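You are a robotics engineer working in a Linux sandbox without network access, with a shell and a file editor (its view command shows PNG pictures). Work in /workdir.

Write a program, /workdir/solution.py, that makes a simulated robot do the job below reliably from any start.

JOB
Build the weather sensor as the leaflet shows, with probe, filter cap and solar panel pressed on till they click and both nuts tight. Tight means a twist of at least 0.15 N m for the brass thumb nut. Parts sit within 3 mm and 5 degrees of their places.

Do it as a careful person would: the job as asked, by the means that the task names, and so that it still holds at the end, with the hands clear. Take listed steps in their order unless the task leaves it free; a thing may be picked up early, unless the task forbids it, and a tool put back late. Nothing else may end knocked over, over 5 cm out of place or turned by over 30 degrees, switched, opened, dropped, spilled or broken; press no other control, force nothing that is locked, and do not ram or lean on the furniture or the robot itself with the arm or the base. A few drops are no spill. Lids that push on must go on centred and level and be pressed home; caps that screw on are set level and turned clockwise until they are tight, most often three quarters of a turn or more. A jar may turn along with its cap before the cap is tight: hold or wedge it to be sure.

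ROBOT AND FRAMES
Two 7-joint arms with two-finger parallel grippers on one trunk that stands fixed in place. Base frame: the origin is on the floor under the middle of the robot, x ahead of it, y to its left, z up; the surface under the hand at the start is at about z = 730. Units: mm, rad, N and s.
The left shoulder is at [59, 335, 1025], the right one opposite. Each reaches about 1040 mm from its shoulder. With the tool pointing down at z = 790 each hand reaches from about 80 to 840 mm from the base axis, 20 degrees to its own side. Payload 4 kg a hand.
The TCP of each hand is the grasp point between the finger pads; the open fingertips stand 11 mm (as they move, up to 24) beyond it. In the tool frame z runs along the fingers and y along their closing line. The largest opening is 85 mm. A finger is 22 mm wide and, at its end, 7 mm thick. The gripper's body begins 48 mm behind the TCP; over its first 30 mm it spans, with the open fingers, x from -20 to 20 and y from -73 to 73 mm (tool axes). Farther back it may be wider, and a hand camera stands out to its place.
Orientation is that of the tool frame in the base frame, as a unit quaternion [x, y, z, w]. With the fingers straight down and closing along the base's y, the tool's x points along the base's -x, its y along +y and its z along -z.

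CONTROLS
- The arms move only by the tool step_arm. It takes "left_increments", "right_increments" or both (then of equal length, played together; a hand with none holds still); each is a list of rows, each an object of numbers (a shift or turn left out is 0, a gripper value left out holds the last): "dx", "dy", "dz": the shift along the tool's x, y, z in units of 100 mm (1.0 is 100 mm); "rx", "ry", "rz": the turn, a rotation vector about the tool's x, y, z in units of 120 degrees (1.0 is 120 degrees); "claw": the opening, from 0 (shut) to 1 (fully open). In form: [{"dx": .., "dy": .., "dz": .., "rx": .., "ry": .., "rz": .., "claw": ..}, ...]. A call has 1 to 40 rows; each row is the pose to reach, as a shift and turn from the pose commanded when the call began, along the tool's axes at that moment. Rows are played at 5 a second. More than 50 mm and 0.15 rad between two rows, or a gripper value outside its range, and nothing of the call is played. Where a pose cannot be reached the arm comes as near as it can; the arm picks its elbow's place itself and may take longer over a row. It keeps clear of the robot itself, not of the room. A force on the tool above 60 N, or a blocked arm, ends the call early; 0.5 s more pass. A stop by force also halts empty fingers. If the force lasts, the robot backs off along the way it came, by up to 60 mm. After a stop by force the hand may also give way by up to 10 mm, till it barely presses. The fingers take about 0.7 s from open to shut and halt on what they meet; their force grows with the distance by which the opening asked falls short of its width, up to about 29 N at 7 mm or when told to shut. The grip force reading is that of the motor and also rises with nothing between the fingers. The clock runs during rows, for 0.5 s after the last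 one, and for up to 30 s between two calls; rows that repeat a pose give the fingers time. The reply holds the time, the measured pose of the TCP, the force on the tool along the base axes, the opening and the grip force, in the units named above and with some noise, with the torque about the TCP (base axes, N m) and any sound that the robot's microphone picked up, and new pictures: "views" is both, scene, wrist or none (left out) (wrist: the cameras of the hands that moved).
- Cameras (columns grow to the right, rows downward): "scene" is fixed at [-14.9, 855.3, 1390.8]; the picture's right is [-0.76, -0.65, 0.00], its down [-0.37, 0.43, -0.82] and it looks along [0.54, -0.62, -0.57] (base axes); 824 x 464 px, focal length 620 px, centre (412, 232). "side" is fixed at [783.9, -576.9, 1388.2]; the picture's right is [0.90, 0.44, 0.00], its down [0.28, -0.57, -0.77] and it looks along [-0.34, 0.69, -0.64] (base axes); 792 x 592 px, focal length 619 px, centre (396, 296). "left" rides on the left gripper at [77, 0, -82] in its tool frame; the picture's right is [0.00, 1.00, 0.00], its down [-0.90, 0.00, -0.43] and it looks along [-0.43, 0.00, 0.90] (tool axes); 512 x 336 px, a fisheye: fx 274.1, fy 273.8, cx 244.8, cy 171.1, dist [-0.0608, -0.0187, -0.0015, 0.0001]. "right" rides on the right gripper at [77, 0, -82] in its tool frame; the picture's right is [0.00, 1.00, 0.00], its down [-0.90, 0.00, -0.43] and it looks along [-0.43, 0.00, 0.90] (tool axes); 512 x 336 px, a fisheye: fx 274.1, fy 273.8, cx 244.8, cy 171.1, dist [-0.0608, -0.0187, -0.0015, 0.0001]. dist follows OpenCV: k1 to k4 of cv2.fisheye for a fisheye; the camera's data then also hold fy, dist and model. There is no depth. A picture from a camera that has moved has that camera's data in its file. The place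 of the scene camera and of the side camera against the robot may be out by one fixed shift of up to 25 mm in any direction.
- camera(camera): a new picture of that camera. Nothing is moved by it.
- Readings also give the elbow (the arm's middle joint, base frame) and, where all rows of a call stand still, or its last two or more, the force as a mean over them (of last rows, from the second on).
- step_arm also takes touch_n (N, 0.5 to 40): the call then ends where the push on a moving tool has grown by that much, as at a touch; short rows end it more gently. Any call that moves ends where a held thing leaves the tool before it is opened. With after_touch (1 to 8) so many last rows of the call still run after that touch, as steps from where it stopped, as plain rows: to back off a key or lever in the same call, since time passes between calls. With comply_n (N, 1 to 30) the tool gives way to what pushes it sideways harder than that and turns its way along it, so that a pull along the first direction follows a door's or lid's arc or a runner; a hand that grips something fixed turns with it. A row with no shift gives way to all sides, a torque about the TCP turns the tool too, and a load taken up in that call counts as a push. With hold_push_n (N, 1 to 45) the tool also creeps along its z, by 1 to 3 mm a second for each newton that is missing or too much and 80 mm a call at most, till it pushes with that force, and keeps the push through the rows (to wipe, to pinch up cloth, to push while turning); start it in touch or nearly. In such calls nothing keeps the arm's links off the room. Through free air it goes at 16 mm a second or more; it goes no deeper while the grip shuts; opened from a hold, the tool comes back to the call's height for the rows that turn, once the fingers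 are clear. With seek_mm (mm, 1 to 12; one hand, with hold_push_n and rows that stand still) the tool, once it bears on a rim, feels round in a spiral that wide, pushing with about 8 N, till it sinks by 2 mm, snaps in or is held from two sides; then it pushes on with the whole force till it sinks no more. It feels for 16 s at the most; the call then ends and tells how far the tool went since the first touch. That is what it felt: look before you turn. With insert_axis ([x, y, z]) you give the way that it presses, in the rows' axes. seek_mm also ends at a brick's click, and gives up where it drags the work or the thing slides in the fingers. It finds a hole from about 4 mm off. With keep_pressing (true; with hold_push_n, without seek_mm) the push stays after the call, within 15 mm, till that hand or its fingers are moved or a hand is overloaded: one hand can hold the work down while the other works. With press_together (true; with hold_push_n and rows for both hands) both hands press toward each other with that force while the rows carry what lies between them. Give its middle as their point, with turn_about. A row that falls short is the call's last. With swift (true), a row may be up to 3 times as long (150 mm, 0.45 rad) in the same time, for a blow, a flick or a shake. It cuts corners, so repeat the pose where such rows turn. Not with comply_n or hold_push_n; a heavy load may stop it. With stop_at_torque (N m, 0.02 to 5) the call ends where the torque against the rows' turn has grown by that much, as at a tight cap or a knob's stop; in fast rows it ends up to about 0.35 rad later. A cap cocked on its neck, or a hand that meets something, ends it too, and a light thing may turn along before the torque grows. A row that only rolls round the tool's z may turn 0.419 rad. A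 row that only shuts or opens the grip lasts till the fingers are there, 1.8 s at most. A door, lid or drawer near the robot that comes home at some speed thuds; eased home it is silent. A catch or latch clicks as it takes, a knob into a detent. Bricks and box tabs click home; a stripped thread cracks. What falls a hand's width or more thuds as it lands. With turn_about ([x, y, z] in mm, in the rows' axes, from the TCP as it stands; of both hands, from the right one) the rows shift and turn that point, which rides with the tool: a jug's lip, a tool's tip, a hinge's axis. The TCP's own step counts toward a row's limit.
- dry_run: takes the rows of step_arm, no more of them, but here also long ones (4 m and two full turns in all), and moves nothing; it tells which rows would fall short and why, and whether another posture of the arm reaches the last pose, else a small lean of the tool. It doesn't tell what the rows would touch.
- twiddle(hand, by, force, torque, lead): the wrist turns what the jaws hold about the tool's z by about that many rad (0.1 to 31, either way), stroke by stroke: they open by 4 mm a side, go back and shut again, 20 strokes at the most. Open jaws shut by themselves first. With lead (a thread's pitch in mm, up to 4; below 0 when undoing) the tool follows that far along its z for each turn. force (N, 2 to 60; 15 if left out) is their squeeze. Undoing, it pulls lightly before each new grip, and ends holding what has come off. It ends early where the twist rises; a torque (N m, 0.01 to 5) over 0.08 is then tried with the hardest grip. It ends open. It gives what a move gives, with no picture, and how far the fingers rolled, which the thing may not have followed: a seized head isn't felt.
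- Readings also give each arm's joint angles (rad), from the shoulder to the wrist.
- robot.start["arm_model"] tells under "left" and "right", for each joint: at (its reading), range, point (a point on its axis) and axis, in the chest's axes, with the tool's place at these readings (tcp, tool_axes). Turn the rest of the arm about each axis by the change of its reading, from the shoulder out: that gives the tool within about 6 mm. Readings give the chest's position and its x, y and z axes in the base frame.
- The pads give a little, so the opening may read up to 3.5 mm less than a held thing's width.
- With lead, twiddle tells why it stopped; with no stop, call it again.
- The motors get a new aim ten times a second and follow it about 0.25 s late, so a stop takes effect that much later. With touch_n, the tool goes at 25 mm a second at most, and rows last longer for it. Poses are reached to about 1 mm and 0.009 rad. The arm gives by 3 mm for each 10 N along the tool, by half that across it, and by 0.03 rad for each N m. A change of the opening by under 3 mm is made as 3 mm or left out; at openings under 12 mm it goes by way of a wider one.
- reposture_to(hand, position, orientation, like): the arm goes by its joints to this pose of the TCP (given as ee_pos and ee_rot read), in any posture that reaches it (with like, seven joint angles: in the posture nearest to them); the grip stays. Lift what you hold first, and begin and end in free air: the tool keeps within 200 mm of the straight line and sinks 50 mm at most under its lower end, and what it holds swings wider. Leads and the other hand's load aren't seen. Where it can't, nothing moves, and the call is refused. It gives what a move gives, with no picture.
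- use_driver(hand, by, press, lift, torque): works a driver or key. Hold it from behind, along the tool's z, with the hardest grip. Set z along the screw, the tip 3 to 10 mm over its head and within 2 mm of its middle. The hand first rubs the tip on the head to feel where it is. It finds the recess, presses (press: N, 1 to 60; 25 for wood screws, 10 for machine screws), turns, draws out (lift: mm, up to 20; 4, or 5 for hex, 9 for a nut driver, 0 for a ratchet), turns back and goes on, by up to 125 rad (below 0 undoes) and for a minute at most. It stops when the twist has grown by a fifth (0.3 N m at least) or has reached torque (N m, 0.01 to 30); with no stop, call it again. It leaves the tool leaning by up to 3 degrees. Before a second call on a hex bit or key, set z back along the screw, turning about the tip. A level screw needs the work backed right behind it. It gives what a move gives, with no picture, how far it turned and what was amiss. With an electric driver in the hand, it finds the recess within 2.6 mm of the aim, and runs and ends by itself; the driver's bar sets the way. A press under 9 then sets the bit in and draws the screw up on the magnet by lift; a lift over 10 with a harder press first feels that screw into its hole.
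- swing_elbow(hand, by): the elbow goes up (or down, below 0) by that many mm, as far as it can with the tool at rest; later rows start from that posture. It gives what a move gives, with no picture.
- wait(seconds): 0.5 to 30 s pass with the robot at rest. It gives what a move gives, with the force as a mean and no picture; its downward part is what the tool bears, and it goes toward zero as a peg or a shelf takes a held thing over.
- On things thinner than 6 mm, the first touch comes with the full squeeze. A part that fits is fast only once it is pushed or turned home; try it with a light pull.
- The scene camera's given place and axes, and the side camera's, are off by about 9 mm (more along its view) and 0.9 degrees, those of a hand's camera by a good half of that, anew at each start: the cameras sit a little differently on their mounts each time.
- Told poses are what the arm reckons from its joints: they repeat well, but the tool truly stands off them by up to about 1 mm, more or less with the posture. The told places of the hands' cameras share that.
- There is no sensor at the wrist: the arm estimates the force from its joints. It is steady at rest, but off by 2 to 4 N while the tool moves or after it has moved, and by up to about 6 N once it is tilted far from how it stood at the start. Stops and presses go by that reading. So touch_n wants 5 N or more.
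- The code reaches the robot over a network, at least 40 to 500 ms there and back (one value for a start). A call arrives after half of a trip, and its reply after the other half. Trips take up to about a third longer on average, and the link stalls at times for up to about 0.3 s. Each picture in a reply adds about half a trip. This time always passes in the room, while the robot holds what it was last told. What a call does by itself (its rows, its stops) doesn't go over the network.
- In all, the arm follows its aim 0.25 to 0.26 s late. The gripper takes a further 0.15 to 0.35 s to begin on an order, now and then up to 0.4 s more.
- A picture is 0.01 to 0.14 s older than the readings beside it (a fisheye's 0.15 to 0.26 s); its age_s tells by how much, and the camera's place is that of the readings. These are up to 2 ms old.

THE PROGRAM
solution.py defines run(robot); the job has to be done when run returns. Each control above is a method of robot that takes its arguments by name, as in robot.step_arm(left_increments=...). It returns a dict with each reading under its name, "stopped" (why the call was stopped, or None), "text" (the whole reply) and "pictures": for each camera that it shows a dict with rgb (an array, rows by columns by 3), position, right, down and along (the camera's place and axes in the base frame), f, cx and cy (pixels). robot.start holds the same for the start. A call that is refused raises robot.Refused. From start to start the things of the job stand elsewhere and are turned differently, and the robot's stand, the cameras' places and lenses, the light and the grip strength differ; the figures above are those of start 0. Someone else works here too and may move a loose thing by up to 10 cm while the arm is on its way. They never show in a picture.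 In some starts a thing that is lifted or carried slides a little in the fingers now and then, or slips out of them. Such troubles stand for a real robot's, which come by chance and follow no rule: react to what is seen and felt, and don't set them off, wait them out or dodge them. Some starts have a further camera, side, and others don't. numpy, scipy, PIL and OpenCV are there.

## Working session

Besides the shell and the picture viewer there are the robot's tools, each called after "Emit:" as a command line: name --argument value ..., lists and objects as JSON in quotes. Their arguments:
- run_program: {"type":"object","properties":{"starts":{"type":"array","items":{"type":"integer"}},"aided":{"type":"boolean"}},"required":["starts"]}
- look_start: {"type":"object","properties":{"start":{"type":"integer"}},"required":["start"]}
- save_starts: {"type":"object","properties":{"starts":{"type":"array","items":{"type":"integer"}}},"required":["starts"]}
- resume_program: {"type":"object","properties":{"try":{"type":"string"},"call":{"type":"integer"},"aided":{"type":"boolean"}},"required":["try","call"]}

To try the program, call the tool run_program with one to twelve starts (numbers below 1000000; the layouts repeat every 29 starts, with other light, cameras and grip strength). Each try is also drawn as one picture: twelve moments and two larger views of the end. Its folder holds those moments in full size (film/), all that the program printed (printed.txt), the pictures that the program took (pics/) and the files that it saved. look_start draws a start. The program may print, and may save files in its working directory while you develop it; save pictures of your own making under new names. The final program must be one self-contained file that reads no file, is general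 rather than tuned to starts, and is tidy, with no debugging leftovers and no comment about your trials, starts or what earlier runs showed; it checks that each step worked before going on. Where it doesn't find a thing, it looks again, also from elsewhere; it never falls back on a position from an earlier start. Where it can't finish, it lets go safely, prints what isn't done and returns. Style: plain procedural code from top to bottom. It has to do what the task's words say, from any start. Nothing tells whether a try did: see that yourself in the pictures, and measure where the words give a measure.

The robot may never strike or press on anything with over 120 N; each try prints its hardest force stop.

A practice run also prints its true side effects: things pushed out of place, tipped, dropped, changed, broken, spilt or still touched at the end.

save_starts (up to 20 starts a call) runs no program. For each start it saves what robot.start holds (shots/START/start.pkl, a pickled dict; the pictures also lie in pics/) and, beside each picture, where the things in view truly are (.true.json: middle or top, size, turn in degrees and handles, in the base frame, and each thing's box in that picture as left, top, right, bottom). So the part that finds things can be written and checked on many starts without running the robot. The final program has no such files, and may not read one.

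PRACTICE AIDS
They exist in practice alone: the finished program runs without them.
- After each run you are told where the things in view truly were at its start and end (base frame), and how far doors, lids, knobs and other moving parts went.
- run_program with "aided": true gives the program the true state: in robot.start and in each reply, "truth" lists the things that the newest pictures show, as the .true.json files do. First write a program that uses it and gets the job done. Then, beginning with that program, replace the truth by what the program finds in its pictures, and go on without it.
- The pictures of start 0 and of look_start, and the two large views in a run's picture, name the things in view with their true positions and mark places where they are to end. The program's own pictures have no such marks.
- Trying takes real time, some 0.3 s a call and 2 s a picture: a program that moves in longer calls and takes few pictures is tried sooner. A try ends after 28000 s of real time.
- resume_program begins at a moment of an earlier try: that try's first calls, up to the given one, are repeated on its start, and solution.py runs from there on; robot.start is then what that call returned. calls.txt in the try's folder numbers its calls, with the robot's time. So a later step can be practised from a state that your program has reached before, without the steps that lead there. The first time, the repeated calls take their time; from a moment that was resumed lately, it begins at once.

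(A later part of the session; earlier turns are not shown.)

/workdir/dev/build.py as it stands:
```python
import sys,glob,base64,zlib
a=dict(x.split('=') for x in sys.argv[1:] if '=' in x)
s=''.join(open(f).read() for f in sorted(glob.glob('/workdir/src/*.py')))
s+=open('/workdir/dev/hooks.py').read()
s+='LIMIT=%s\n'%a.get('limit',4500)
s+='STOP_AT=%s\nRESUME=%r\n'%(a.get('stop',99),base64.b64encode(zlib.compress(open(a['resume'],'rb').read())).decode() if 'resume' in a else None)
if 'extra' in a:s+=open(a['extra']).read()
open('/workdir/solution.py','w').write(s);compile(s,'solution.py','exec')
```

```bash
cd /workdir && cat src/60_planning.py src/70_looking.py
```

```text
# ---------------------------------------------------------------- choosing how to hold a part

ROUND = ("probe", "cap", "spacer", "nut")
HOVER = 55.0
ROD_REACH = 688.0
KEYED = ("foot", "probe", "plate", "roof", "panel")
# The width between the fingers when they close along the part's y and along its x, and how low on it they reach.
HOLDS = {"foot": (17.5, 20.7, 12.5), "plate": (61, 45, 14.5), "roof": (34.7, 22.7, 15), "panel": (70, 40, 11),
         "probe": (16, 16, 15), "cap": (16, 16, 5), "spacer": (12.5, 12.5, 9), "nut": (22.8, 22.8, 7)}


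def spread(hold):
    """The opening with which the fingers come down around a part."""
    return min(85, round(hold["width"] + (12 if hold["width"] < 30 else 14)))


@functools.cache
def holds(kind):
    """The ways to hold a part. Grip is the tool's pose in the part's axes; lean is how far it is off the part's axis."""
    top, deep, found = 2 * SHAPES[kind]["middle"][2], HOLDS[kind][2], []
    leans, lows, sideways = (10, 20, 30, 40), (deep,), (0,)
    if kind in ROUND:
        leans = (10, 20, 30, 38, 52, 60, 90) + ((120, 128, 142, 150) if kind in ("nut", "cap") else ())
        lows, sideways = (deep, max(deep + 3, 11), 1.5), (0, -3, 3, -6, 6)
    if kind == "panel":
        leans, lows, sideways = (15, 30, 38, 52, 60, 70, 80, 90, 120), (deep, 3), (0, -8, 8)
    band = np.arange(*{"nut": (4, 14), "probe": (10, 32)}.get(kind, (0, top)), 0.5)
    for lean, low, side in itertools.product((0, *leans, *np.negative(leans)), lows, sideways):
        above = low + 11 * abs(math.sin(math.radians(lean)))
        tip = shift(side, 0, above if abs(lean) <= 90 else top - above) @ turn("y", 180 + lean)
        on_pad = carry(inv(tip), np.outer(band, UP))
        covered = 0.5 * ((on_pad[:, 2] < 0) & (abs(on_pad[:, 0]) < 11)).sum()
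        cost = abs(lean) / 15 + abs(side) / 3 + (low != deep) + max(0, 8 - covered)
        for yaw in range(0, 360, 15 if kind in ROUND else 90) if covered > 2.5 else ():
            width, askew = HOLDS[kind][yaw % 180 != 0], kind == "probe" and yaw % 180 != 0
            found.append(dict(grip=turn("z", yaw) @ tip @ shift(z=-fingertip(width)), width=width, yaw=yaw, lean=lean,
                              cost=cost + 2 * askew, square=lean == 0 and side == 0 and low >= deep))
    # A round part that lies close along something else can only be taken by its two ends.
    for yaw, roll in itertools.product((0, 180), (-90, 90)) if kind in ROUND else ():
        tip = shift(z=top / 2) @ turn("z", yaw) @ turn("y", 90) @ turn("z", roll) @ shift(z=HOLDS[kind][0] / 2 - 2)
        found.append(dict(grip=tip @ shift(z=-fingertip(top)), width=top, yaw=yaw, lean=90, cost=11, square=False))
    return sorted(found, key=lambda hold: hold["cost"])


def scene(job, without=None):
    """The board and all the parts whose places are known."""
    parts = [job["board"], job["foot"]] + job["loose"]
    return [member for part in parts if part is not without for member in members(part)]


def backdrop(job, area):
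    """The height of what stands behind the board: the leaflet, a heap of cloth to its right, and the wall."""
    behind, along, _ = (area - job["board"]["pose"][:3, 3] - [BOARD_SIZE[0] / 2, 0, 0]).transpose(2, 0, 1)
    leaflet = 3 * np.clip(behind, 0, 110) * (along > 70)
    cloth = 1.2 * np.sqrt(np.maximum(0, 105 ** 2 - (behind - 105) ** 2 - (along + 88) ** 2))
    return (TABLE_Z + leaflet + cloth + 1000 * (behind > 185)).astype(np.float32)


def relief(job, without):
    """Maps of the height of all that a hand must keep off, widened by nothing, by a little and by more."""
    area = grid(job["board"]["pose"][:3, 3], (900, 1400), 1.0)
    heights = backdrop(job, area)
    for part in scene(job, without):
        cells = np.maximum(carry(part["pose"], SHAPES[part["kind"]]["hull"]) - area[0, 0], 12).astype(int)
        window = tuple(slice(low - 12, high + 12) for low, high in zip(cells.min(0)[:2], cells.max(0)))
        heights[window] = np.maximum(heights[window], ground([part], area[window]))
    discs = [cv2.getStructuringElement(cv2.MORPH_ELLIPSE, (size, size)) for size in (3, 7, 17)]
    return area[0, 0], np.dstack([cv2.dilate(heights, disc) for disc in discs])


def crowding(heights, points):
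    """How closely the things of a relief stand around the points; infinite where they would touch."""
    corner, maps = heights
    cells = np.clip((points - corner)[:, :2].round().astype(int), 0, np.array(maps.shape[:2]) - 1)
    touches = (maps[cells[:, 0], cells[:, 1]] > points[:, 2:] - 0.1).any(0)
    return math.inf if touches[0] else 3 * touches[1] + 1.5 * touches[2]


def effort(job, heights, hand, hold, pose, rise):
    """The cost of bringing a hand down from rise mm above to hold a part at a pose."""
    tool = pose @ hold["grip"]
    cost = strain(job, hand, tool)
    if cost < math.inf:
        cost = max(cost, strain(job, hand, shift(z=rise) @ tool)) + crowding(heights, carry(tool, hand_points(spread(hold))))
    return cost


def levelled(part):
    """A round part's pose, spun so that its y axis is level; a spacer's with either end on top."""
    pose, kind = part["pose"], part["kind"]
    if kind in ROUND and abs(pose[2, 2]) < 0.995:
        pose = pose @ turn("z", math.degrees(math.atan2(pose[2, 1], pose[2, 0])))
    ends = [pose, turned_over(dict(part, pose=pose))["pose"]] if kind == "spacer" else [pose]
    return [end for end in ends if kind != "spacer" or end[2, 2] > -0.3]


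def free_spots(job, heights, part):
    """Places on the board, in easy reach of the building hand, where a part can be set down and taken again."""
    radius = norm(SHAPES[part["kind"]]["hull"][:, :2], axis=1).max()
    corner, maps = heights
    to_edge = cv2.distanceTransform((abs(maps[..., 0] - BOARD_Z) < 2).astype(np.uint8), cv2.DIST_L2, 5)[::5, ::5]
    to_thing = cv2.distanceTransform((maps[..., 0] < BOARD_Z + 2).astype(np.uint8), cv2.DIST_L2, 5)[::5, ::5]
    places = corner[:2] + 5 * np.dstack(np.indices(to_edge.shape))
    reach = norm(places - shoulder(job, job["builder"])[:2], axis=2)
    way = norm(places - middle(part)[:2], axis=2)
    if part["kind"] == "foot":
        scores = -way - 3 * np.maximum(0, reach + ROD_X - ROD_REACH + 5)
    else:
        to_foot = norm(places - middle(job["foot"])[:2], axis=2)
        scores = 3 * np.minimum(to_thing, max(60, radius + 12)) + np.minimum(to_foot, 190)
        scores -= 0.3 * way + 3 * np.maximum(0, reach - 670)
    scores = np.where(to_edge > max(0.9 * radius, 35), scores + 1000, -1)
    return [places[row, column] for _, row, column in peaks(scores[None], 24, 4) if scores[row, column] > 0]


def ways_to_pick(job, heights, part, purpose, count=200):
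    """The easiest ways to take hold of a part that also allow what is to be done with it. Mishaps shuffle them."""
    picks, chance = [], np.random.default_rng(job["mishaps"])
    for hold, pose in itertools.product(holds(part["kind"]), levelled(part)):
        fits = {"seat": hold["square"], "stand": abs(hold["lean"]) <= 60, "lie": abs(hold["lean"]) > 45}[purpose]
        _, askew, pointing = pose[2] @ hold["grip"][:, :3]
        if fits and abs(askew) < 0.22 + 0.05 * job["mishaps"] and pointing < -0.45 and len(picks) < count:
            for hand in [job["builder"]] if purpose == "seat" else HANDS:
                cost = hold["cost"] + 8 * abs(askew) + effort(job, heights, hand, hold, pose, HOVER)
                cost += max(0, job["mishaps"] - 1) * chance.random()
                picks += [dict(hand=hand, hold=hold, pose=pose, cost=cost)] if cost < math.inf else []
    return sorted(picks, key=lambda pick: pick["cost"])[:60]


def goals(job, heights, part, seat, purpose):
    """The poses that a part may be brought to for a purpose, each with the cost of going on from there."""
    kind = part["kind"]
    if purpose == "seat":
        return [] if seat is None else [(seat @ turn("z", yaw), 0) for yaw in range(0, 360, 180 if kind in KEYED else 15)]
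    tipped, found = turn("y", 51 if kind == "panel" else 90) @ frame(-SHAPES[kind]["middle"]), []
    for rank, spot in enumerate(free_spots(job, heights, part)):
        for yaw in [heading(part["pose"])] if kind == "foot" else range(0, 360, 30):
            pose = shift(*spot, BOARD_Z) @ turn("z", yaw)
            onward = (1 - abs(pose[:2, 0] @ unit(spot - shoulder(job, job["builder"])[:2]))) * (kind in KEYED) / 2
            if purpose == "lie":
                pose = pose @ shift(z=-carry(tipped, SHAPES[kind]["hull"])[:, 2].min()) @ tipped
                picks = ways_to_pick(job, heights, dict(part, pose=pose), "stand", 6)
                onward = picks[0]["cost"] if picks else 30
            found.append((pose, rank + onward))
    return found


def plan(job, part, seat, given=None):
    """The best hand, hold and goal for a part: its seat if one grip gets it there, or else a better place to lie."""
    heights, best = relief(job, part), dict(cost=math.inf)
    for purpose in ("seat", "stand", "lie"):
        picks = [dict(given, cost=0)] if given else ways_to_pick(job, heights, part, purpose)
        for pick, (goal, onward) in itertools.product(picks, picks and goals(job, heights, part, seat, purpose)):
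            for spin in (-pick["hold"]["yaw"], 180 - pick["hold"]["yaw"]) if purpose == "lie" else (0,):
                pose, cost = goal @ turn("z", spin), pick["cost"] + onward
                if cost < best["cost"]:
                    above = max(50, (BOARD_Z + ROD_TOP + 14 - pose[2, 3]) * (purpose == "seat"))
                    cost += effort(job, heights, pick["hand"], pick["hold"], shift(z=1.5) @ pose, above)
                if cost < best["cost"]:
                    cost += 0.3 * norm(to_step(inv(pick["pose"]) @ pose)[3:])
                    best = min(best, dict(pick, cost=cost, goal=pose), key=lambda way: way["cost"])
        if best["cost"] < math.inf:
            return dict(best, purpose=purpose)
    return None


# ---------------------------------------------------------------- looking around

# Points to look at, from the middle of the board, each with the roll of the wrist.
SURVEY = {"right": [(-150, -330, 2.3), (-150, -130, 2.2), (-40, -220, 1.4), (100, -270, 0.9), (130, -120, 0.1),
                    (110, -340, -0.2)],
          "left": [(-150, 420, 2.3), (-150, 240, 2.3), (-150, 60, 2.2), (20, 220, 1.2), (20, 440, 0.0), (130, 280, 0.0),
                   (130, 60, 0.2)]}


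def view_of(job, hand):
    reply = job["reply"]
    return make_view(hand, reply["pictures"][hand], tool_pose(job, hand), reply[hand + "_opening"])


def look_at(job, hand, point, roll, aside=0):
    """A view of a point from well above it, with the hand kept in front of what stands behind the board."""
    at = np.r_[min(point[0], job["board"]["pose"][0, 3] + 40), point[1] + aside, TRAVEL_Z + 15]
    pointing = unit(np.r_[point[:2], BOARD_Z - 100] - at)
    park(job, OTHER[hand])
    travel(job, hand, stance(job, hand, at, roll, pointing), opening=85, views="wrist")
    return view_of(job, hand)


def survey(job, offset):
    centre = job["board"]["pose"][:3, 3]
    return [look_at(job, hand, centre + [x + offset, y + offset, 0], roll - offset / 100)
            for hand, points in SURVEY.items() for x, y, roll in points]


def whole_area(job):
    return grid(job["board"]["pose"][:3, 3] + [-20, 20, BOARD_Z - TABLE_Z], (480, 1040))


def missing(job, kinds):
    """How many parts of each of these kinds are still needed and have no known place."""
    known = [part["kind"] for part in job["loose"] + job["foot"]["riders"]]
    counts = {kind: [step[0] for step in STEPS].count(kind) - known.count(kind) for kind in kinds}
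    return {kind: count for kind, count in counts.items() if count > 0}


def foot_views(job, rolls):
    hand = job["builder"] = min(HANDS, key=lambda hand: norm(shoulder(job, hand) - middle(job["foot"])))
    park(job, OTHER[hand])
    above, views = np.r_[middle(job["foot"])[:2], BOARD_Z + 150], []
    for roll in rolls:
        travel(job, hand, stance(job, hand, above, roll), opening=85, rest=1, views="wrist")
        views.append(view_of(job, hand))
    return views


def by_rod_tips(job, view, foot):
    """The foot's pose as the tips of its rods show it, if both are in full sight: the plates on it have some play."""
    riders, offsets = members(foot)[1:], [shift(*nearby[:3, 3] / 3) for nearby in NEARBY[:5]]
    tips = best_fit(job, [view], dict(kind="rod tips", pose=foot["pose"]), riders, np.divide(STANDING, 10), offsets)
    whole = in_sight(job, view, carry(tips["pose"], SHAPES["rod tips"]["hull"]), riders).all()
    note('tips',whole,'%.2f'%tips["score"],delta(foot["pose"],tips["pose"]))
    return tips["pose"] if whole and tips["score"] > 0.55 else foot["pose"]


def check_foot(job, view, newest=None):
    """Follow small moves of the foot. Newest is a part that may have been built on since the last look."""
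    foot, others, tries = job["foot"], scene(job, job["foot"]), []
    wider = [shift(x, y) for x in range(-8, 9, 4) for y in range(-8, 9, 4)]
    for offsets, enough in ((NEARBY[:1], 0.55), (NEARBY[1:], 0.42), (wider, 0)):
        for more in ([newest], []) if newest else ([],):
            guess = dict(foot, riders=foot["riders"] + more)
            tries.append(best_fit(job, [view], guess, others, [3, 3, 0.05, 0.0005, 0.0005, 0.05], offsets))
        seen = max(tries, key=lambda tried: tried["score"])
        if seen["score"] > enough:
            break
    note('foot',[view],[seen],others,'%.2f'%seen["score"],len(tries),delta(foot["pose"],seen["pose"]))
    if seen["score"] < 0.33:
        job["lost"]["foot"] = middle(foot)
        raise RuntimeError("the foot is not where it was")
    covered = any(rider["kind"] == "plate" for rider in seen["riders"])
    foot["pose"] = by_rod_tips(job, view, seen) if covered else seen["pose"]


def take_stock(job):
    """Find the board, the foot and the parts, and learn from them how the cameras sit on the hands."""
    job["board"] = find_board(job, [view_of(dict(reply=job["start"]), hand) for hand in HANDS])
    for hand in HANDS:
        travel(job, hand, stance(job, hand, rest_place(job, hand), 2.3))
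    views, squares = [], []
    for offset in (0, 40, -20):
        views += survey(job, offset)
        job["board"] = find_board(job, views)
        calibrate(job, views, [job["board"]], (14, 14, 10, 8, 6, 4, 3, 2))
        squares = find(job, views, dict(foot=1, roof=1, plate=3), whole_area(job), [])
        if len(squares) > 2 and squares[0]["kind"] == "foot":
            break
    else:
        raise LookupError("the foot was not found")
    calibrate(job, views, squares, (8, 6, 6, 4, 4, 3, 3, 2, 2, 2))
    job["foot"] = dict(squares[0], riders=[])
    close = foot_views(job, (-1.4, 0.1, 1.7))
    if min(best_fit(job, [view], job["foot"], [], LOOSE, NEARBY[:5])["score"] for view in close) < 0.33:
        raise RuntimeError("the foot is not where it was")
    calibrate(job, views + 2 * close, [job["foot"]] + squares[1:], (5, 4, 3, 3, 2, 2, 2))
    job["board"] = fit(job, views, job["board"], squares, STANDING)
    job["loose"] = find(job, views + close, missing(job, ("roof", "plate", *SPOTS)), whole_area(job), scene(job))
    return True


def search(job, kind, around, views):
    """Look for a part near where it was last, on the table and on the sensor. The list has it, or is empty."""
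    hand = min(HANDS, key=lambda hand: norm(shoulder(job, hand) - around))
    others, found = scene(job), []
    areas = [grid(np.r_[around[:2], BOARD_Z], 440 if kind in SQUARES else 340)]
    if views:
        deck = ground(others, carry(job["foot"]["pose"], (0, 38, 0)))
        areas.append(grid(np.r_[middle(job["foot"])[:2], deck], 260 if kind in SQUARES else 140))
    for looks, least in ((((0.2, -50), (1.7, 50)), SURE), (((-1.3, 0), (2.4, -30)), DOUBTFUL)):
        views = views + [look_at(job, hand, around, roll, aside) for roll, aside in looks]
        found = [part for area in areas for part in find(job, views, {kind: 1}, area, others) if part["score"] > least]
        note('search',kind,views,found,others,[(middle(p).round(),round(angle(p['pose'][:3,2],UP)),round(p['score'],2)) for p in found],'.')
        if found:
            break
    return sorted(found, key=lambda part: -part["score"])[:1]


def find_foot_again(job):
    """Look for the foot near where it was, by the outline of the topmost plate on it if there is one."""
    foot = job["foot"]
    top = [part for part in members(foot) if part["kind"] in SQUARES][-1]
    around, views = np.r_[job["lost"]["foot"][:2], top["pose"][2, 3]], []
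    for looks in (((0.2, -50), (1.7, 50)), ((-1.3, 0), (2.4, -30))):
        views += [look_at(job, job["builder"], around, roll, aside) for roll, aside in looks]
        guesses = [dict(foot, pose=pose @ turn("z", yaw) @ inv(top["pose"]) @ foot["pose"]) for yaw in (0, 180)
                   for poses in square_guesses(job, views, top["kind"], grid(around, 440), []) for pose in poses]
        guesses = [guess for guess in guesses if guess["pose"][:3, 0] @ foot["pose"][:3, 0] > 0]
        seen = max((best_fit(job, views, fit(job, views, guess, [], STANDING), [], STANDING, NEARBY[:1])
                    for guess in [foot] + guesses), key=lambda part: part["score"])
        note('foot again',views,[seen],[],'%.2f'%seen["score"],delta(foot["pose"],seen["pose"]))
        if seen["score"] > 0.42:
            foot["pose"] = seen["pose"]
            del job["lost"]["foot"]
            check_foot(job, foot_views(job, (0.1,))[0])
            return
    raise RuntimeError("the foot was not found again")


def search_everywhere(job):
    job["surveys"] += 1
    if job["surveys"] > 5:
        raise LookupError("a part was not found")
    views = survey(job, (-20, 40, 15)[job["surveys"] % 3])
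    job["loose"] = []
    job["loose"] = find(job, views, missing(job, ("roof", "plate", *SPOTS)), whole_area(job), scene(job))
    note('survey',stock(job))
```

```bash
cd /workdir && cat src/80_handling.py src/90_building.py
```

```text
# ---------------------------------------------------------------- taking and setting down


def forget(job, part):
    job["loose"] = [other for other in job["loose"] if other is not part]


def lose(job, part):
    """Give up a part's place, and keep in mind where to look for it."""
    forget(job, part)
    job["lost"][part["kind"]] = middle(part)


def same_place(kind, a, b):
    off, centre = inv(a) @ b, SHAPES[kind]["middle"]
    turned = abs(heading(off)) if kind in KEYED and a[2, 2] > 0.9 else 0
    return norm(carry(off, centre) - centre) < 2.5 and angle(off[:3, 2], UP) < 8 and turned < 8


def refit(job, views, part):
    """A part that was found from afar, fitted to close views of it."""
    kind, others = part["kind"], scene(job, part)
    standing = abs(part["pose"][2, 2]) > 0.9999
    freedom = STANDING if standing else LOOSE
    seen = best_fit(job, views, part, others, freedom, NEARBY[:5])
    if kind in STRIPES:
        seen = best_fit(job, views, right_way_round(job, views, seen, others), others, freedom, NEARBY[:5])
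    if not standing or (seen["score"] < 0.45 and len(views) > 1):
        seen = settle(job, views, seen, others)
    if kind == "probe":
        freedom = STANDING if seen["pose"][2, 2] > 0.9999 else LOOSE
        seen = best_spin(job, views, seen, others, freedom, range(-84, 96, 12))
    return dict(seen, score=support(job, views[-1:], seen, others))


def inspect(job, part, way):
    """Hover over a part and fit it anew. Tell whether it lies as the way of taking it assumes."""
    hand, kind, views = way["hand"], part["kind"], part.get("views", [])[-2:]
    park(job, OTHER[hand])
    hover = shift(z=HOVER) @ way["pose"] @ way["hold"]["grip"]
    if not views and (part["pose"][2, 2] < 0.9999 or kind in ("probe", "nut")):
        roll = posture(job, hand, hover)[6]
        views.append(look_at(job, hand, middle(part), roll - math.copysign(1.5, roll)))
    travel(job, hand, hover, opening=spread(way["hold"]), rest=2, views="wrist")
    views.append(view_of(job, hand))
    seen = refit(job, views, part)
    note('inspect',kind,views,[seen],scene(job,part),'%.2f'%seen["score"],delta(part["pose"],seen["pose"]))
    if seen["score"] < FAINT.get(kind, 0.35):
        lose(job, part)
        raise RuntimeError(f"the {kind} is not where it was")
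    as_assumed = same_place(kind, part["pose"], seen["pose"])
    way["pose"] = seen["pose"] @ inv(part["pose"]) @ way["pose"]
    if kind in ROUND and abs(seen["pose"][2, 2]) < 0.995:
        way["pose"] = min(levelled(seen), key=lambda pose: norm(pose - way["pose"]))
    part.update(seen, views=views)
    return as_assumed


def grasp(job, part, way):
    """Take hold of the part below the hand, and lift it."""
    hand, hold, grip = way["hand"], way["hold"], way["pose"] @ way["hold"]["grip"]
    lose(job, part)
    unhindered(move(job, hand, shift(z=HOVER - 8) @ grip))
    if lower(job, hand, grip, np.linspace(HOVER - 13, 0, 10), 9) and job["aim"][hand][2, 3] > grip[2, 3] + 3:
        raise RuntimeError(f"the fingers met something on the way to the {part['kind']}")
    tool = tool_pose(job, hand)
    opening = play(job, hand, [job["aim"][hand]] * 2, opening=0)[hand + "_opening"]
    note('grasp',opening,delta(grip,tool))
    if not hold["width"] - 4 < opening < hold["width"] + 2:
        raise RuntimeError(f"the fingers shut to {opening:.0f} mm on the {part['kind']}")
    off = to_step(inv(tool) @ grip) * [1, 0, 1, 0, 1, 0]
    job["held"] = dict(kind=part["kind"], hand=hand, hold=dict(hold, grip=hold["grip"] @ inv(from_step(off))))
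    del job["lost"][part["kind"]]
    rise(job, hand, 6 if part["kind"] == "foot" else HOVER)


def load(job):
    """The held part, where it is now."""
    held = job["held"]
    return dict(kind=held["kind"], pose=tool_pose(job, held["hand"]) @ inv(held["hold"]["grip"]))


def release(job):
    """Let go; the part counts as lost until its place is confirmed."""
    held = job["held"]
    lose(job, load(job))
    job["held"] = None
    play(job, held["hand"], [job["aim"][held["hand"]]] * 2, opening=spread(held["hold"]))


def set_down(job, goal):
    hand, kind, tool = job["held"]["hand"], job["held"]["kind"], goal @ job["held"]["hold"]["grip"]
    if kind == "foot":
        move(job, hand, shift(z=6) @ tool, pace=4, touch_n=8)
        touched = lower(job, hand, job["aim"][hand], np.arange(-1.5, -10, -1.5), 5)
    else:
        travel(job, hand, shift(z=25) @ tool, rest=1)
        touched = lower(job, hand, tool, [20, 15, 11, 8, *np.arange(6, -4, -1.5)], 6)
    note('set down',touched,delta(tool,tool_pose(job,hand)))
    release(job)
    rise(job, hand, 50)
    if kind != "foot":
        del job["lost"][kind]
        job["loose"].append(dict(kind=kind, pose=goal))


def recover(job):
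    """After a mishap: set down what is still held, and get both hands clear."""
    held = job["held"]
    if held:
        job["reply"] = job["robot"].wait(seconds=1)
        if job["reply"][held["hand"] + "_opening"] < 2:
            lose(job, load(job))
            job["held"] = None
        else:
            way = plan(job, load(job), None, dict(held, pose=load(job)["pose"]))
            spot = free_spots(job, relief(job, None), load(job))[0]
            straight_down = stance(job, held["hand"], (*spot, BOARD_Z + 28), 0.0) @ inv(held["hold"]["grip"])
            set_down(job, way["goal"] if way else straight_down)
    for hand in HANDS:
        if job["aim"][hand][2, 3] < TRAVEL_Z - 10:
            if job["reply"][hand + "_grip_force"] > 5:
                play(job, hand, [job["aim"][hand]] * 2, opening=job["reply"][hand + "_opening"] + 9)
            move(job, hand, aloft(job, hand, job["aim"][hand]), pace=15)


# ---------------------------------------------------------------- building

DECK = 13.2
# Each step of the leaflet: the part, and its seat in the foot's axes.
STEPS = [("probe", shift(z=11)), ("cap", shift(z=43.5))]
for deck in (32.5, 53, 73.5):
    STEPS += [("plate", shift(z=deck - DECK)), ("spacer", shift(-ROD_X, 0, deck)), ("spacer", shift(ROD_X, 0, deck))]
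STEPS += [("roof", shift(z=94 - DECK)), ("nut", shift(-ROD_X, 0, 94)), ("nut", shift(ROD_X, 0, 94)),
          ("panel", shift(z=94))]
# How far above its seat a pressed part begins to enter, and a nut meets the thread.
PRESSED = {"probe": 9, "cap": 11.5, "panel": 12}
THREAD = 6.0
# The degrees that the fingers can turn a nut beside the roof's socket, and the twist (N m) that it is tightened to.
STROKE, TWIST = 70, 0.27
AROUND_NUT = 27.5
# Where to tap with a part for its hole, in the tool's axes.
TAPS = [shift()] + [shift(*radius * turn("z", around)[:3, 0]) for radius, step in ((0.9, 60), (1.8, 30))
                    for around in sorted(range(0, 360, step), key=lambda degrees: abs(math.sin(math.radians(degrees))))]
ON_ROD = [0.6, 0.6, 3, 0.01, 0.01, 0.02]
# Where a part may have slid to between the fingers, in the tool's axes.
SLIDES = [shift(x, 0, z) @ turn("y", tilt) for x in (0, -3, 3) for z in (0, 4, 8, 12) for tilt in (0, -7, 7)]


def entry_height(kind, seat):
    return PRESSED.get(kind, ROD_TOP - seat[2, 3] - (DECK - 2.5 if kind in SQUARES else 0))


def check_grip(job, view):
    """Measure how the held part sits between the fingers."""
    held, part, axes = job["held"], load(job), view["tool"][:3, :3]
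    kind, others = held["kind"], scene(job)
    spin = 0.1 if kind == "probe" else 0.005
    seen = best_fit(job, [view], part, others, [0.02, 0.5, 1, 0.003, 0.005, spin], NEARBY[:1], axes)
    if seen["score"] < 0.55:
        slid = best_fit(job, [view], part, others, [3, 0.5, 2, 0.003, 0.03, spin], SLIDES, axes)
        seen = slid if slid["score"] > 1.25 * seen["score"] + 0.03 else seen
    if kind == "probe":
        seen = best_spin(job, [view], seen, others, [0.02, 0.02, 0.02, 0.001, 0.001, spin], range(-18, 19, 6), axes)
        seen["score"] = support(job, [view], seen, others)
    note('grip',[view],[seen],[],'%.2f'%seen["score"],delta(frame(middle(part),axes),seen["pose"]@inv(part["pose"])@frame(middle(part),axes)))
    if seen["score"] > FAINT.get(kind, 0.3):
        held.update(hold=dict(held["hold"], grip=inv(seen["pose"]) @ view["tool"]), checked=True)
    if not held.get("checked") or angle(held["hold"]["grip"][:3, 2], -UP) > 6:
        raise RuntimeError(f"the {kind} sits askew between the fingers")


def aim_at_seat(job, seat, wary):
    """Bring the held part just over its seat, and return the tool's pose with the part seated."""
    held = job["held"]
    hand, kind, entry = held["hand"], held["kind"], entry_height(held["kind"], seat)
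    clear = max(ROD_TOP - seat[2, 3], entry) + 20

    def over_seat(height):
        return shift(z=height) @ job["foot"]["pose"] @ seat @ held["hold"]["grip"]

    # From aside, the probe shows against the white foot, and a plate leaves the foot in sight.
    aside = shift(60, 20) if kind == "probe" else shift(-70 if kind in SQUARES and wary else 0)
    travel(job, hand, over_seat(clear) @ aside, rest=2, views="wrist")
    check_grip(job, view_of(job, hand))
    if kind not in SQUARES or wary:
        check_foot(job, dict(view_of(job, hand), load=load(job)))
    if aside[0, 3]:
        unhindered(move(job, hand, over_seat(clear), rest=1))
    if clear > entry + 20 or wary:
        unhindered(move(job, hand, over_seat(entry + 6), pace=5, touch_n=10, rest=2, views="wrist"))
        if kind != "probe":
            check_grip(job, view_of(job, hand))
        if kind not in SQUARES:
            check_foot(job, dict(view_of(job, hand), load=load(job)))
    unhindered(move(job, hand, over_seat(entry + 4), pace=8))
    return over_seat(0)


def insert(job, seated, entry, taps):
    """Tap about till the held part enters, lower it to its seat and press it if need be. Tell whether it went on."""
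    hand, kind = job["held"]["hand"], job["held"]["kind"]
    rest, job["clicked"] = THREAD if kind == "nut" else 0, False
    # Plugs slide in over their chamfers under a firmer tap.
    force = 11 if kind in ("probe", "panel") else 6

    def height():
        return tool_pose(job, hand)[2, 3] - seated[2, 3]

    for tap in taps:
        touched = lower(job, hand, seated @ tap, np.arange(entry + 3, entry - 4.8 - GIVE * force, -1), force)
        note('tap',tap[:2,3].round(1),touched,round(height()-entry,1))
        if height() < entry - (1.5 if kind == "nut" else 3.5):
            break
    else:
        return False
    for _ in range(3):
        heights = [height() - 1]
        while heights[-1] > rest - 7:
            heights.append(heights[-1] - (4.5 if heights[-1] > rest + 7 else 1.5))
        touched = lower(job, hand, seated @ tap, heights, 6)
        note('down',touched,round(height(),1),'of',round(entry,1))
        if height() < rest + 4.5:
            break
    if touched and kind in PRESSED:
        for force in (18, 27):
            if not job["clicked"] and height() > -3:
                play(job, hand, [job["aim"][hand]] * 8, hold_push_n=force)
                note('pressed',force,round(height(),1))
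    return touched and height() < rest + 7


def on_seat(job, views, kind, seat):
    """A part as the views show it on its seat or on the way down to it; None where they don't."""
    part = dict(kind=kind, pose=job["foot"]["pose"] @ seat)
    heights = [shift(z=z) for z in np.arange(0, entry_height(kind, seat), 3)]
    for offsets in (heights[:3], heights):
        seen = best_fit(job, views, part, scene(job), ON_ROD, offsets)
        seen["height"] = (middle(seen) - middle(part))[2]
        note('on seat',views,[seen],scene(job),'%.2f'%seen["score"],delta(part["pose"],seen["pose"]))
        if seen["score"] > FAINT.get(kind, 0.35) and seen["height"] > -3:
            return seen
    return None


def confirm(job, views, kind, seat):
    """Tell whether the views show the part in its place; if so, it counts as built on from here."""
    seen = on_seat(job, views, kind, seat)
    if seen is None:
        return False
    del job["lost"][kind]
    if kind != "nut" and seen["height"] > PRESSED.get(kind, 3):
        job["loose"].append(seen)
        return False
    job["foot"]["riders"].append(dict(kind=kind, pose=seat @ shift(z=THREAD * (kind == "nut")), turns=0, stops=[]))
    return True


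def put_on(job, seat):
    """Put the held part on its seat, let go, and tell whether it is there."""
    hand, kind = job["held"]["hand"], job["held"]["kind"]
    for attempt, spin in enumerate((0, 3, -3) if kind == "probe" else (0, 0)):
        seated = aim_at_seat(job, seat, attempt + job["mishaps"] > 0) @ turn("z", spin)
        if insert(job, seated, entry_height(kind, seat), TAPS if attempt and not spin else TAPS[:7]):
            break
    else:
        raise RuntimeError(f"the {kind} does not go on")
    release(job)
    rise(job, hand, max(50, ROD_TOP - seat[2, 3] + 10), rest=2, views="wrist")
    view = view_of(job, hand)
    check_foot(job, view, dict(kind=kind, pose=seat))
    return confirm(job, [view], kind, seat)


def look_at_nut(job, seat):
    """Look at the last nut from above. Return the tool's pose for a grip on it beside the socket, and its height."""
    hand, foot = job["builder"], job["foot"]
    grips = [turn("z", yaw) @ holds("nut")[0]["grip"] for yaw in (0, 180)]
    grip = min(grips, key=lambda pose: abs(posture(job, hand, foot["pose"] @ seat @ pose)[6]))
    above = shift(z=45) @ foot["pose"] @ seat @ grip
    travel(job, hand, above, opening=AROUND_NUT + 4, rest=2, views="wrist")
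    view = view_of(job, hand)
    check_foot(job, view)
    nut = dict(kind="nut", pose=foot["pose"] @ seat)
    seen = best_fit(job, [view], nut, [], ON_ROD, [shift(z=z) for z in (0, 3, 6)])
    off = (inv(nut["pose"]) @ seen["pose"])[:3, 3]
    note('nut',[view],[seen],[],'%.2f'%seen["score"],off.round(1))
    if seen["score"] < 0.3:
        raise RuntimeError("the nut is not seen on its rod")
    return nut["pose"] @ shift(*off[:2] / 2) @ grip, off[2]


def spin_nut(job, nut, centre):
    """Give a nut that still runs free five quick strokes."""
    poses = [centre @ turn("z", STROKE * sixths / 6) for sixths in (1, -1, -3, -3, -1, 1, 3, 3)]
    unhindered(play(job, job["builder"], poses * 5, opening=([None] * 3 + [0] + [None] * 3 + [AROUND_NUT]) * 5))
    nut["turns"] += 5 * STROKE / 360
    note('quick',job["reply"][job["builder"]+'_force'],(tool_pose(job,job["builder"])-centre)[:3,3].round(1),job["reply"]['time'])


def try_nut(job, nut, centre):
    """Give a nut one stroke, and keep in mind whether its twist stopped that early."""
    hand, start, end = job["builder"], centre @ turn("z", -STROKE / 2), centre @ turn("z", STROKE / 2)
    back = [job["aim"][hand]] + between(job["aim"][hand], start, 10, 0.4) + [start]
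    reply = unhindered(play(job, hand, back, opening=[AROUND_NUT] + [None] * (len(back) - 2) + [0], swift=True))
    if reply[hand + "_opening"] < HOLDS["nut"][0] - 4:
        raise RuntimeError("the fingers missed the nut")
    # The push keeps the foot from turning along.
    reply = play(job, hand, [start] + between(start, end, 10, 0.35), hold_push_n=10, stop_at_torque=TWIST)
    turned = heading(inv(start) @ tool_pose(job, hand))
    nut["turns"] += turned / 360
    nut["stops"].append(bool(reply["stopped"]) and turned < STROKE / 2)
    note('stroke','%.0f'%turned,'%.2f'%nut["turns"],(tool_pose(job,hand)-centre)[:3,3].round(1),reply[hand+'_force'],reply[hand+'_wrist_torque'][2],reply['time'])


def is_tight(nut):
    """Whether a nut stops nearly every stroke or, where the fingers slip first, has had far more turns than it needs."""
    return (nut["turns"] > THREAD and sum(nut["stops"][-5:]) >= 4) or nut["turns"] > THREAD + 4


def tighten(job, seat):
    """Look at the last nut, and tell whether it is tight and down. If not, turn it on by some strokes."""
    place_foot(job)
    hand, nut = job["builder"], job["foot"]["riders"][-1]
    centre, height = look_at_nut(job, seat)
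    if is_tight(nut):
        if height < THREAD - 1:
            return True
        nut.update(turns=THREAD, stops=[])
        raise RuntimeError("the nut is not down yet")
    unhindered(move(job, hand, shift(z=20) @ centre))
    unhindered(move(job, hand, centre, pace=5, touch_n=9))
    if nut["turns"] < THREAD - 1:
        for _ in range(3):
            spin_nut(job, nut, centre)
    else:
        for _ in range(7):
            if not is_tight(nut):
                try_nut(job, nut, centre)
        play(job, hand, [job["aim"][hand]], opening=AROUND_NUT)
    nut["pose"] = seat @ shift(z=max(0, THREAD - nut["turns"]))
    return False


def push_home(job):
    """Press on the last part with the shut fingertips, and tell whether it clicked or is at its seat."""
    place_foot(job)
    hand, rider = job["builder"], job["foot"]["riders"][-1]
    top = job["foot"]["pose"] @ rider["pose"] @ frame(2 * SHAPES[rider["kind"]]["middle"] + fingertip(0) * UP)
    tool = min((top @ turn(axis, 180) for axis in "xy"), key=lambda pose: strain(job, hand, pose))
    travel(job, hand, shift(z=20) @ tool, opening=0, rest=4)
    lower(job, hand, tool, np.arange(18, -5, -2), 6)
    play(job, hand, [job["aim"][hand]] * 12, hold_push_n=32)
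    height = tool_pose(job, hand)[2, 3] - tool[2, 3]
    note('pushed',round(height,1),job["clicked"])
    rise(job, hand, 60)
    if not job["clicked"] and abs(height) > 1.5:
        raise RuntimeError(f"the {rider['kind']} does not click home")
    return True


def place_foot(job):
    """Find the foot again if it is lost, and draw it in if a rod is out of reach. Tell whether all is well."""
    if "foot" in job["lost"]:
        find_foot_again(job)
    foot = job["foot"]
    rods = carry(foot["pose"], [(-ROD_X, 0, 0), (ROD_X, 0, 0)])
    if foot["riders"] or norm((rods - shoulder(job, job["builder"]))[:, :2], axis=1).max() < ROD_REACH + 3:
        return True
    fetch(job, [foot], None)
    return False


def fetch(job, parts, seat):
    """Move one of some parts to its seat or nearer; failing that, a part in its way. Tell whether one is seated."""
    neighbours = [other for other in job["loose"]
                  if 1 < norm(middle(other) - middle(parts[0])) < SHAPES[other["kind"]]["radius"] + 100]
    neighbours.sort(key=lambda other: clearance([other], middle(parts[0])[None])[0])
    for part, goal in [(part, seat) for part in parts] + [(other, None) for other in neighbours if job["mishaps"] > 1]:
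        way = plan(job, part, None if goal is None else job["foot"]["pose"] @ goal)
        if way:
            break
    else:
        lose(job, parts[0])
        raise RuntimeError(f"there is no way to take the {parts[0]['kind']}")
    note('PLAN',part["kind"],middle(part).round(),'tilt %.0f'%angle(part["pose"][:3,2],UP),way["hand"],way["purpose"],'lean',way["hold"]["lean"],'cost %.1f'%way["cost"])
    if not inspect(job, part, way):
        return False
    grasp(job, part, way)
    if way["purpose"] == "seat":
        return put_on(job, inv(job["foot"]["pose"]) @ way["goal"])
    set_down(job, way["goal"])
    return False


def bring(job, kind, seat):
    """Do the next thing that it takes to get a part of a kind on its seat, and tell whether it is there."""
    if not place_foot(job):
        return False
    for lost, around in list(job["lost"].items()):
        views = []
        if norm((around - middle(job["foot"]))[:2]) < 130:
            views = foot_views(job, (-0.7, 0.9))
            check_foot(job, views[-1], dict(kind=kind, pose=seat))
            if lost == kind and confirm(job, views, kind, seat):
                return True
        if lost in job["lost"]:
            job["loose"] += search(job, lost, around, views)
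            del job["lost"][lost]
    parts = [part for part in job["loose"] if part["kind"] == kind]
    if not parts:
        search_everywhere(job)
        return False
    parts.sort(key=lambda part: norm(middle(part) - middle(job["foot"])) - 300 * ("views" in part))
    return fetch(job, parts, seat)


def persist(job, action, *args):
    """Repeat an action till it tells that it is done, getting the hands clear after each mishap."""
    job["mishaps"], troubled = 0, False
    for _ in range(30):
        try:
            if troubled:
                recover(job)
            troubled = False
            if action(job, *args):
                return
        except (RuntimeError, job["robot"].Refused) as mishap:
            print(f"Trying again: {mishap}.")
            job["mishaps"], troubled = job["mishaps"] + 1, True
            if job["mishaps"] > 8:
                break
    raise LookupError("too much went wrong")


def install(job, kind, seat):
    persist(job, bring, kind, seat)
    if kind in PRESSED and not job["clicked"]:
        persist(job, push_home)
    if kind == "nut":
        persist(job, tighten, seat)
    job["clicked"] = False


def run(robot):
    job = dict(robot=robot, start=robot.start, reply=robot.start, aim={}, mount={}, loose=[], lost={}, held=None,
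               surveys=0, mishaps=0, clicked=False)
    for hand in HANDS:
        lens = robot.start["pictures"][hand]
        left, _, right = np.linalg.svd(np.c_[lens["right"], lens["down"], lens["along"]])
        job["aim"][hand] = tool_pose(job, hand)
        job["mount"][hand] = inv(job["aim"][hand]) @ frame(lens["position"], left @ right)
    steps = list(STEPS)
    try:
        persist(job, take_stock)
        while steps:
            install(job, *steps[0])
            steps.pop(0)
        print("The weather sensor is built.")
    except LookupError as reason:
        print(f"Stopped, as {reason}. Not done: {', '.join(kind for kind, _ in steps)}.")
    try:
        recover(job)
        for hand in HANDS:
            park(job, hand)
    except (RuntimeError, robot.Refused) as mishap:
        print(f"The hands are not clear: {mishap}.")
```

```bash
cd /workdir && cat dev/hooks.py dev/off.py dev/taps.py dev/ed.py dev/step.sh dev/log.sh dev/show.py; ls runs | tail; df -h /workdir
```

```text
# ======== development hooks
import pickle,time,traceback,base64,zlib
DEV=dict(job=None,calls=0,n=0,t0=time.time(),views=[],log=[])
def say(*a):
    DEV['log'].append(' '.join(str(x) for x in a))
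    with open('log.txt','a') as f:f.write(DEV['log'][-1]+'\n')
def note(*a):
    isl=lambda x:isinstance(x,list) and all(isinstance(y,dict) for y in x);lists=[x for x in a if isl(x)];rest=[x for x in a if not isl(x)]
    if len(lists)==3:
        job=DEV['job'];DEV['n']+=1
        pickle.dump(dict(views=[dict(id=v['id'],load=v['load']) for v in lists[0]],parts=lists[1],others=lists[2],mount=job['mount'],text=rest),open('n%03d.pkl'%DEV['n'],'wb'));rest.append('n%d'%DEV['n'])
    say(' ',*rest)
_mv=make_view
def make_view(hand,picture,tool,opening):
    v=_mv(hand,picture,tool,opening)
    if DEV.get('last') is picture:v['id']=len(DEV['views'])-1;return v
    DEV['last']=picture;v['id']=len(DEV['views']);DEV['views'].append(1)
    pickle.dump((hand,picture,tool,opening),open('v%03d.pkl'%v['id'],'wb'));return v
class Spy:
    def __init__(s,r):s.r=r;s.start=dict(r.start,pictures={h:dict(position=[0,0,0],right=[1,0,0],down=[0,1,0],along=[0,0,1]) for h in HANDS}) if RESUME else r.start;s.Refused=r.Refused
    def __getattr__(s,n):
        def f(**k):
            try:r=getattr(s.r,n)(**k)
            except s.r.Refused as e:
                say('   !',DEV['calls'],n,'REFUSED',e);raise
            DEV['calls']+=1
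            if time.time()-DEV['t0']>LIMIT:say('TIME UP');raise SystemExit
            with open('calls.pkl','ab') as g:pickle.dump((DEV['calls'],n,k,{a:b for a,b in r.items() if a!='pictures'}),g)
            x=[l for l in r['text'].split('\n') if l.strip() and not l.startswith(('left_','right_','chest','time')) and 'joints allow' not in l and 'stops so far' not in l]
            h=k.get('hand') or ('left' if 'left_increments' in k else 'right')
            if (x or r.get('stopped')) and not DEV.get('quiet'):say('   !',DEV['calls'],n,'t%s'%r.get('time'),'STOP' if r.get('stopped') else '',' | '.join(x)[:600],'F',r.get(h+'_force'),'T',r.get(h+'_wrist_torque'),'op',r.get(h+'_opening'))
            return r
        return f
def delta(a,b):return ' '.join('%.1f'%x for x in to_step(inv(a)@b)*[1,1,1,57.3,57.3,57.3]).replace('-0.0','0').replace('0.0','0')
def stock(job):return ' '.join('%s:%.0f:%.2f'%(p['kind'],angle(p['pose'][:3,2],UP),p['score']) for p in job['loose'])
_print=print
def print(*a):_print(*a);say('PRINT',*a)
_ts,_in,_run=take_stock,install,run
def state(job):
    d={k:v for k,v in job.items() if k not in('robot','reply','start')}
    d['loose']=[{k:v for k,v in p.items() if k!='views'} for p in d['loose']];d['foot']={k:v for k,v in d['foot'].items() if k!='views'}
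    return d|dict(start={k:job['start'][k] for k in('arm_model','chest position')})
def take_stock(job):
    DEV['job']=job
    if RESUME:
        DEV['calls'],old=pickle.loads(zlib.decompress(base64.b64decode(RESUME)));job.update(old);return True
    r=_ts(job);say('stock',stock(job));return r
def install(job,kind,seat):
    k=DEV['step']=DEV.get('step',-1)+1
    if k<len(job['foot']['riders']):return
    if k>=STOP_AT:raise SystemExit
    pickle.dump((DEV['calls'],state(job)),open('job%02d.pkl'%k,'wb'))
    say('STEP',k,kind,'call',DEV['calls'],'t',job['reply']['time'],'real %.0f'%(time.time()-DEV['t0']));return _in(job,kind,seat)
def run(robot):
    try:_run(Spy(robot))
    except SystemExit:pass
    except Exception:say(traceback.format_exc()[-900:]);_print('CRASH')
    say('END riders',len(DEV['job']['foot']['riders']),'t',DEV['job']['reply']['time'],'real %.0f'%(time.time()-DEV['t0']));_print(DEV['log'][-1])
import os;os.environ['OPENBLAS_NUM_THREADS']='1'
import glob,pickle,time,sys
exec(''.join(open(f).read() for f in sorted(glob.glob('/workdir/src/*.py'))))
cv2.setNumThreads(1)
sys.path.insert(0,'/workdir/dev')
from mont import mont
np.set_printoptions(suppress=True,linewidth=200)
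KIND={'shield foot':'foot','louvre plate':'plate','shield roof':'roof','humidity probe':'probe','filter cap':'cap','louvre spacer':'spacer','brass thumb nut':'nut','solar panel':'panel'}
def load_run(run):
    L=pickle.load(open(run+'/log.pkl','rb'));st=L[0][2]
    job=dict(mount={},reply=st)
    for h in HANDS:
        c=st['pictures'][h];U,_,V=np.linalg.svd(np.c_[c['right'],c['down'],c['along']])
        job['mount'][h]=inv(tool_pose(job,h))@frame(c['position'],U@V)
    views=[dict(make_view(h,r['pictures'][h],tool_pose(dict(reply=m),h),m[h+'_opening']),tag=tag) for tag,h,r,m in L[1:] if tag!='hand']
    return job,views,st
def true_parts(st):
    return [dict(kind=KIND[t['name']],pose=shift(*t['centre'][:2],BOARD_Z if t['foot_top_z'][0]>735 else TABLE_Z)@turn('z',t['yaw'])) for t in st['truth'] if t['tilt']==0]
def draw(job,view,parts,others=None,size=None,pad=12,sc=2,dots=True):
    U=[]
    for p in parts:
        e=visible_edges(job,view,p,[o for o in (parts if others is None else others) if o is not p])
        U.append(project(view,carry(inv(camera(job,view))@p['pose'],e[:,:3])))
    U=np.vstack(U);x0=y0=0;im=view['lens']['rgb'][:,:,::-1]
    if size and len(U):
        c=(U.min(0)+U.max(0))/2;r=np.ptp(U,axis=0).max()/2+pad
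        x0,y0=np.maximum(c-r,0).astype(int);x1,y1=(c+r).astype(int);im=im[y0:y1,x0:x1];sc=size/(2*r+1)
    im=cv2.resize(np.ascontiguousarray(im),None,fx=sc,fy=sc,interpolation=cv2.INTER_CUBIC)
    for p in U if dots else (): cv2.circle(im,tuple((((p-[x0,y0]+.5)*sc-.5)*16).astype(int)),14,(0,0,255),-1,cv2.LINE_AA,4)
    return im
def loadc(run):
    job,views,st=load_run(run);c=pickle.load(open(run+'/cal.pkl','rb'));job.update(c);return job,views,st
def crop(job,v,at,r,size=110,im=None):
    L=carry(inv(camera(job,v)),np.array(at,float));u=project(v,L);s=size/(2*r*274/norm(L))
    M=np.array([[s,0,size/2-s*u[0]],[0,s,size/2-s*u[1]]])
    return cv2.warpAffine(np.ascontiguousarray(v['lens']['rgb'][:,:,::-1]) if im is None else im,M,(size,size),flags=cv2.INTER_CUBIC)
def getview(run,i):
    h,p,t,o=pickle.load(open('%s/v%03d.pkl'%(run,i),'rb'));return dict(make_view(h,p,t,o),id=i)
def getnote(run,n):
    d=pickle.load(open('%s/n%03d.pkl'%(run,n),'rb'));d['views']=[dict(getview(run,v['id']),load=v['load']) for v in d['views']];return d
def getjob(run,k): return pickle.load(open('%s/job%02d.pkl'%(run,k),'rb'))[1]
def note(*a):pass
def delta(a,b):return ' '.join('%.1f'%x for x in to_step(inv(a)@b)*[1,1,1,57.3,57.3,57.3])
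def stock(job):return ''
def calls(run):
    f=open(run+'/calls.pkl','rb');o={}
    while True:
        try:c=pickle.load(f)
        except EOFError:return o
        o[c[0]]=c[1:]
def notes(pattern,*words):
    for f in sorted(glob.glob('/workdir/runs/'+pattern+'/n[0-9]*.pkl')):
        d=pickle.load(open(f,'rb'))
        if all(w in [t for t in d['text'] if isinstance(t,str)]+[p['kind'] for p in d['parts']] for w in words):
            run,n=os.path.dirname(f),int(os.path.basename(f)[1:-4]);yield os.path.basename(run),n,getnote(run,n)
def truth_at(C,view):
    for n,(name,k,r) in C.items():
        if k.get('views') and norm(tool_pose(dict(reply=r),view['hand'])-view['tool'])<1e-6:return n,r.get('truth',[])
import sys,glob,re
for f in sorted(glob.glob('/workdir/runs/%s/log.txt'%sys.argv[1])):
    print('==',f.split('/')[-2]);o=''
    for l in open(f):
        w=l.split()
        if not w:continue
        if w[0]=='STEP':o+=' | %s%s@%s:'%(w[2][:2],w[1],w[-1])
        elif w[0]=='tap':o+=' %.0f'%float(w[-1])
        elif w[0]=='down':o+=' d%.0f'%float(w[2])
        elif w[0]=='pressed':o+=' p'+w[1]
        elif w[0]=='pushed':o+=' PUSH'
        elif 'snap' in l:o+=' *'
        elif w[0]=='PRINT' and 'Trying' in l:o+=' <%s>'%' '.join(w[4:8])
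        elif w[0]=='stroke':o+=' s'+w[1]
        elif w[0]=='quick':o+=' Q'
        elif 'heard' in l:o+=' ['+re.search(r'heard: (\w+)',l)[1]+']'
    print(o)
def sub(p,a,b):
    s=open(p).read();assert s.count(a)==1,(p,a,s.count(a));open(p,'w').write(s.replace(a,b))
def between(p,a,b,new):
    s=open(p).read();i=s.index(a);j=s.index(b,i) if b else len(s);open(p,'w').write(s[:i]+new+s[j:])
import glob
G,M,V,F,MO,P,L,H,B=[(glob.glob('/workdir/src/%d0_*'%i) or [None])[0] for i in range(1,10)]
#!/bin/bash
r=$1; shift
for s in "$@"; do /workdir/dev/log.sh $r 120 | sed -n "/^STEP $s /,/^STEP $((s+1)) /p" | head -n -1 | grep -v "STOP r[0-9]* touch" | awk '/^ tap/{last=$0;n++;next}{if(n)print last" (#"n")";n=0;print}'; done
#!/bin/bash
sed -f /workdir/dev/short.sed /workdir/runs/$1/log.txt | grep -v "^ *[~^]" | sed 's/ step_arm / /; s/ T \[[^]]*\]//; s/np.float64//g' | cut -c1-${2:-200}
exec(open('/workdir/dev/off.py').read())
run=glob.glob('runs/'+sys.argv[1])[0];ims=[];size=450
for a in sys.argv[2:]:
    if a[0]=='s':size=int(a[1:]);continue
    if a[0]=='v':ims.append(getview(run,int(a[1:]))['lens']['rgb'][:,:,::-1]);continue
    d=getnote(run,int(a.rstrip('r')))
    ims+=[draw(d,v,d['parts'],d['others']+d['parts'],size=size,dots=a[-1]!='r') for v in d['views']]
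mont(ims,max(1,min(len(ims),1850//max(i.shape[1] for i in ims))),'tmp/a.png')
018_start58
018_start69
018_start78
018_start86
019_start103
019_start113
019_start87
019_start89
019_start95
019_start97
Filesystem      Size  Used Avail Use% Mounted on
/dev/vda        252G  4.0G   78G   5% /
```

```bash
cd /workdir && python dev/build.py limit=7000 && python dev/lint.py
```

```text
shadows piece shape
shadows shape middle
shadows in_sight spread
shadows effort rise
unused top set()
```

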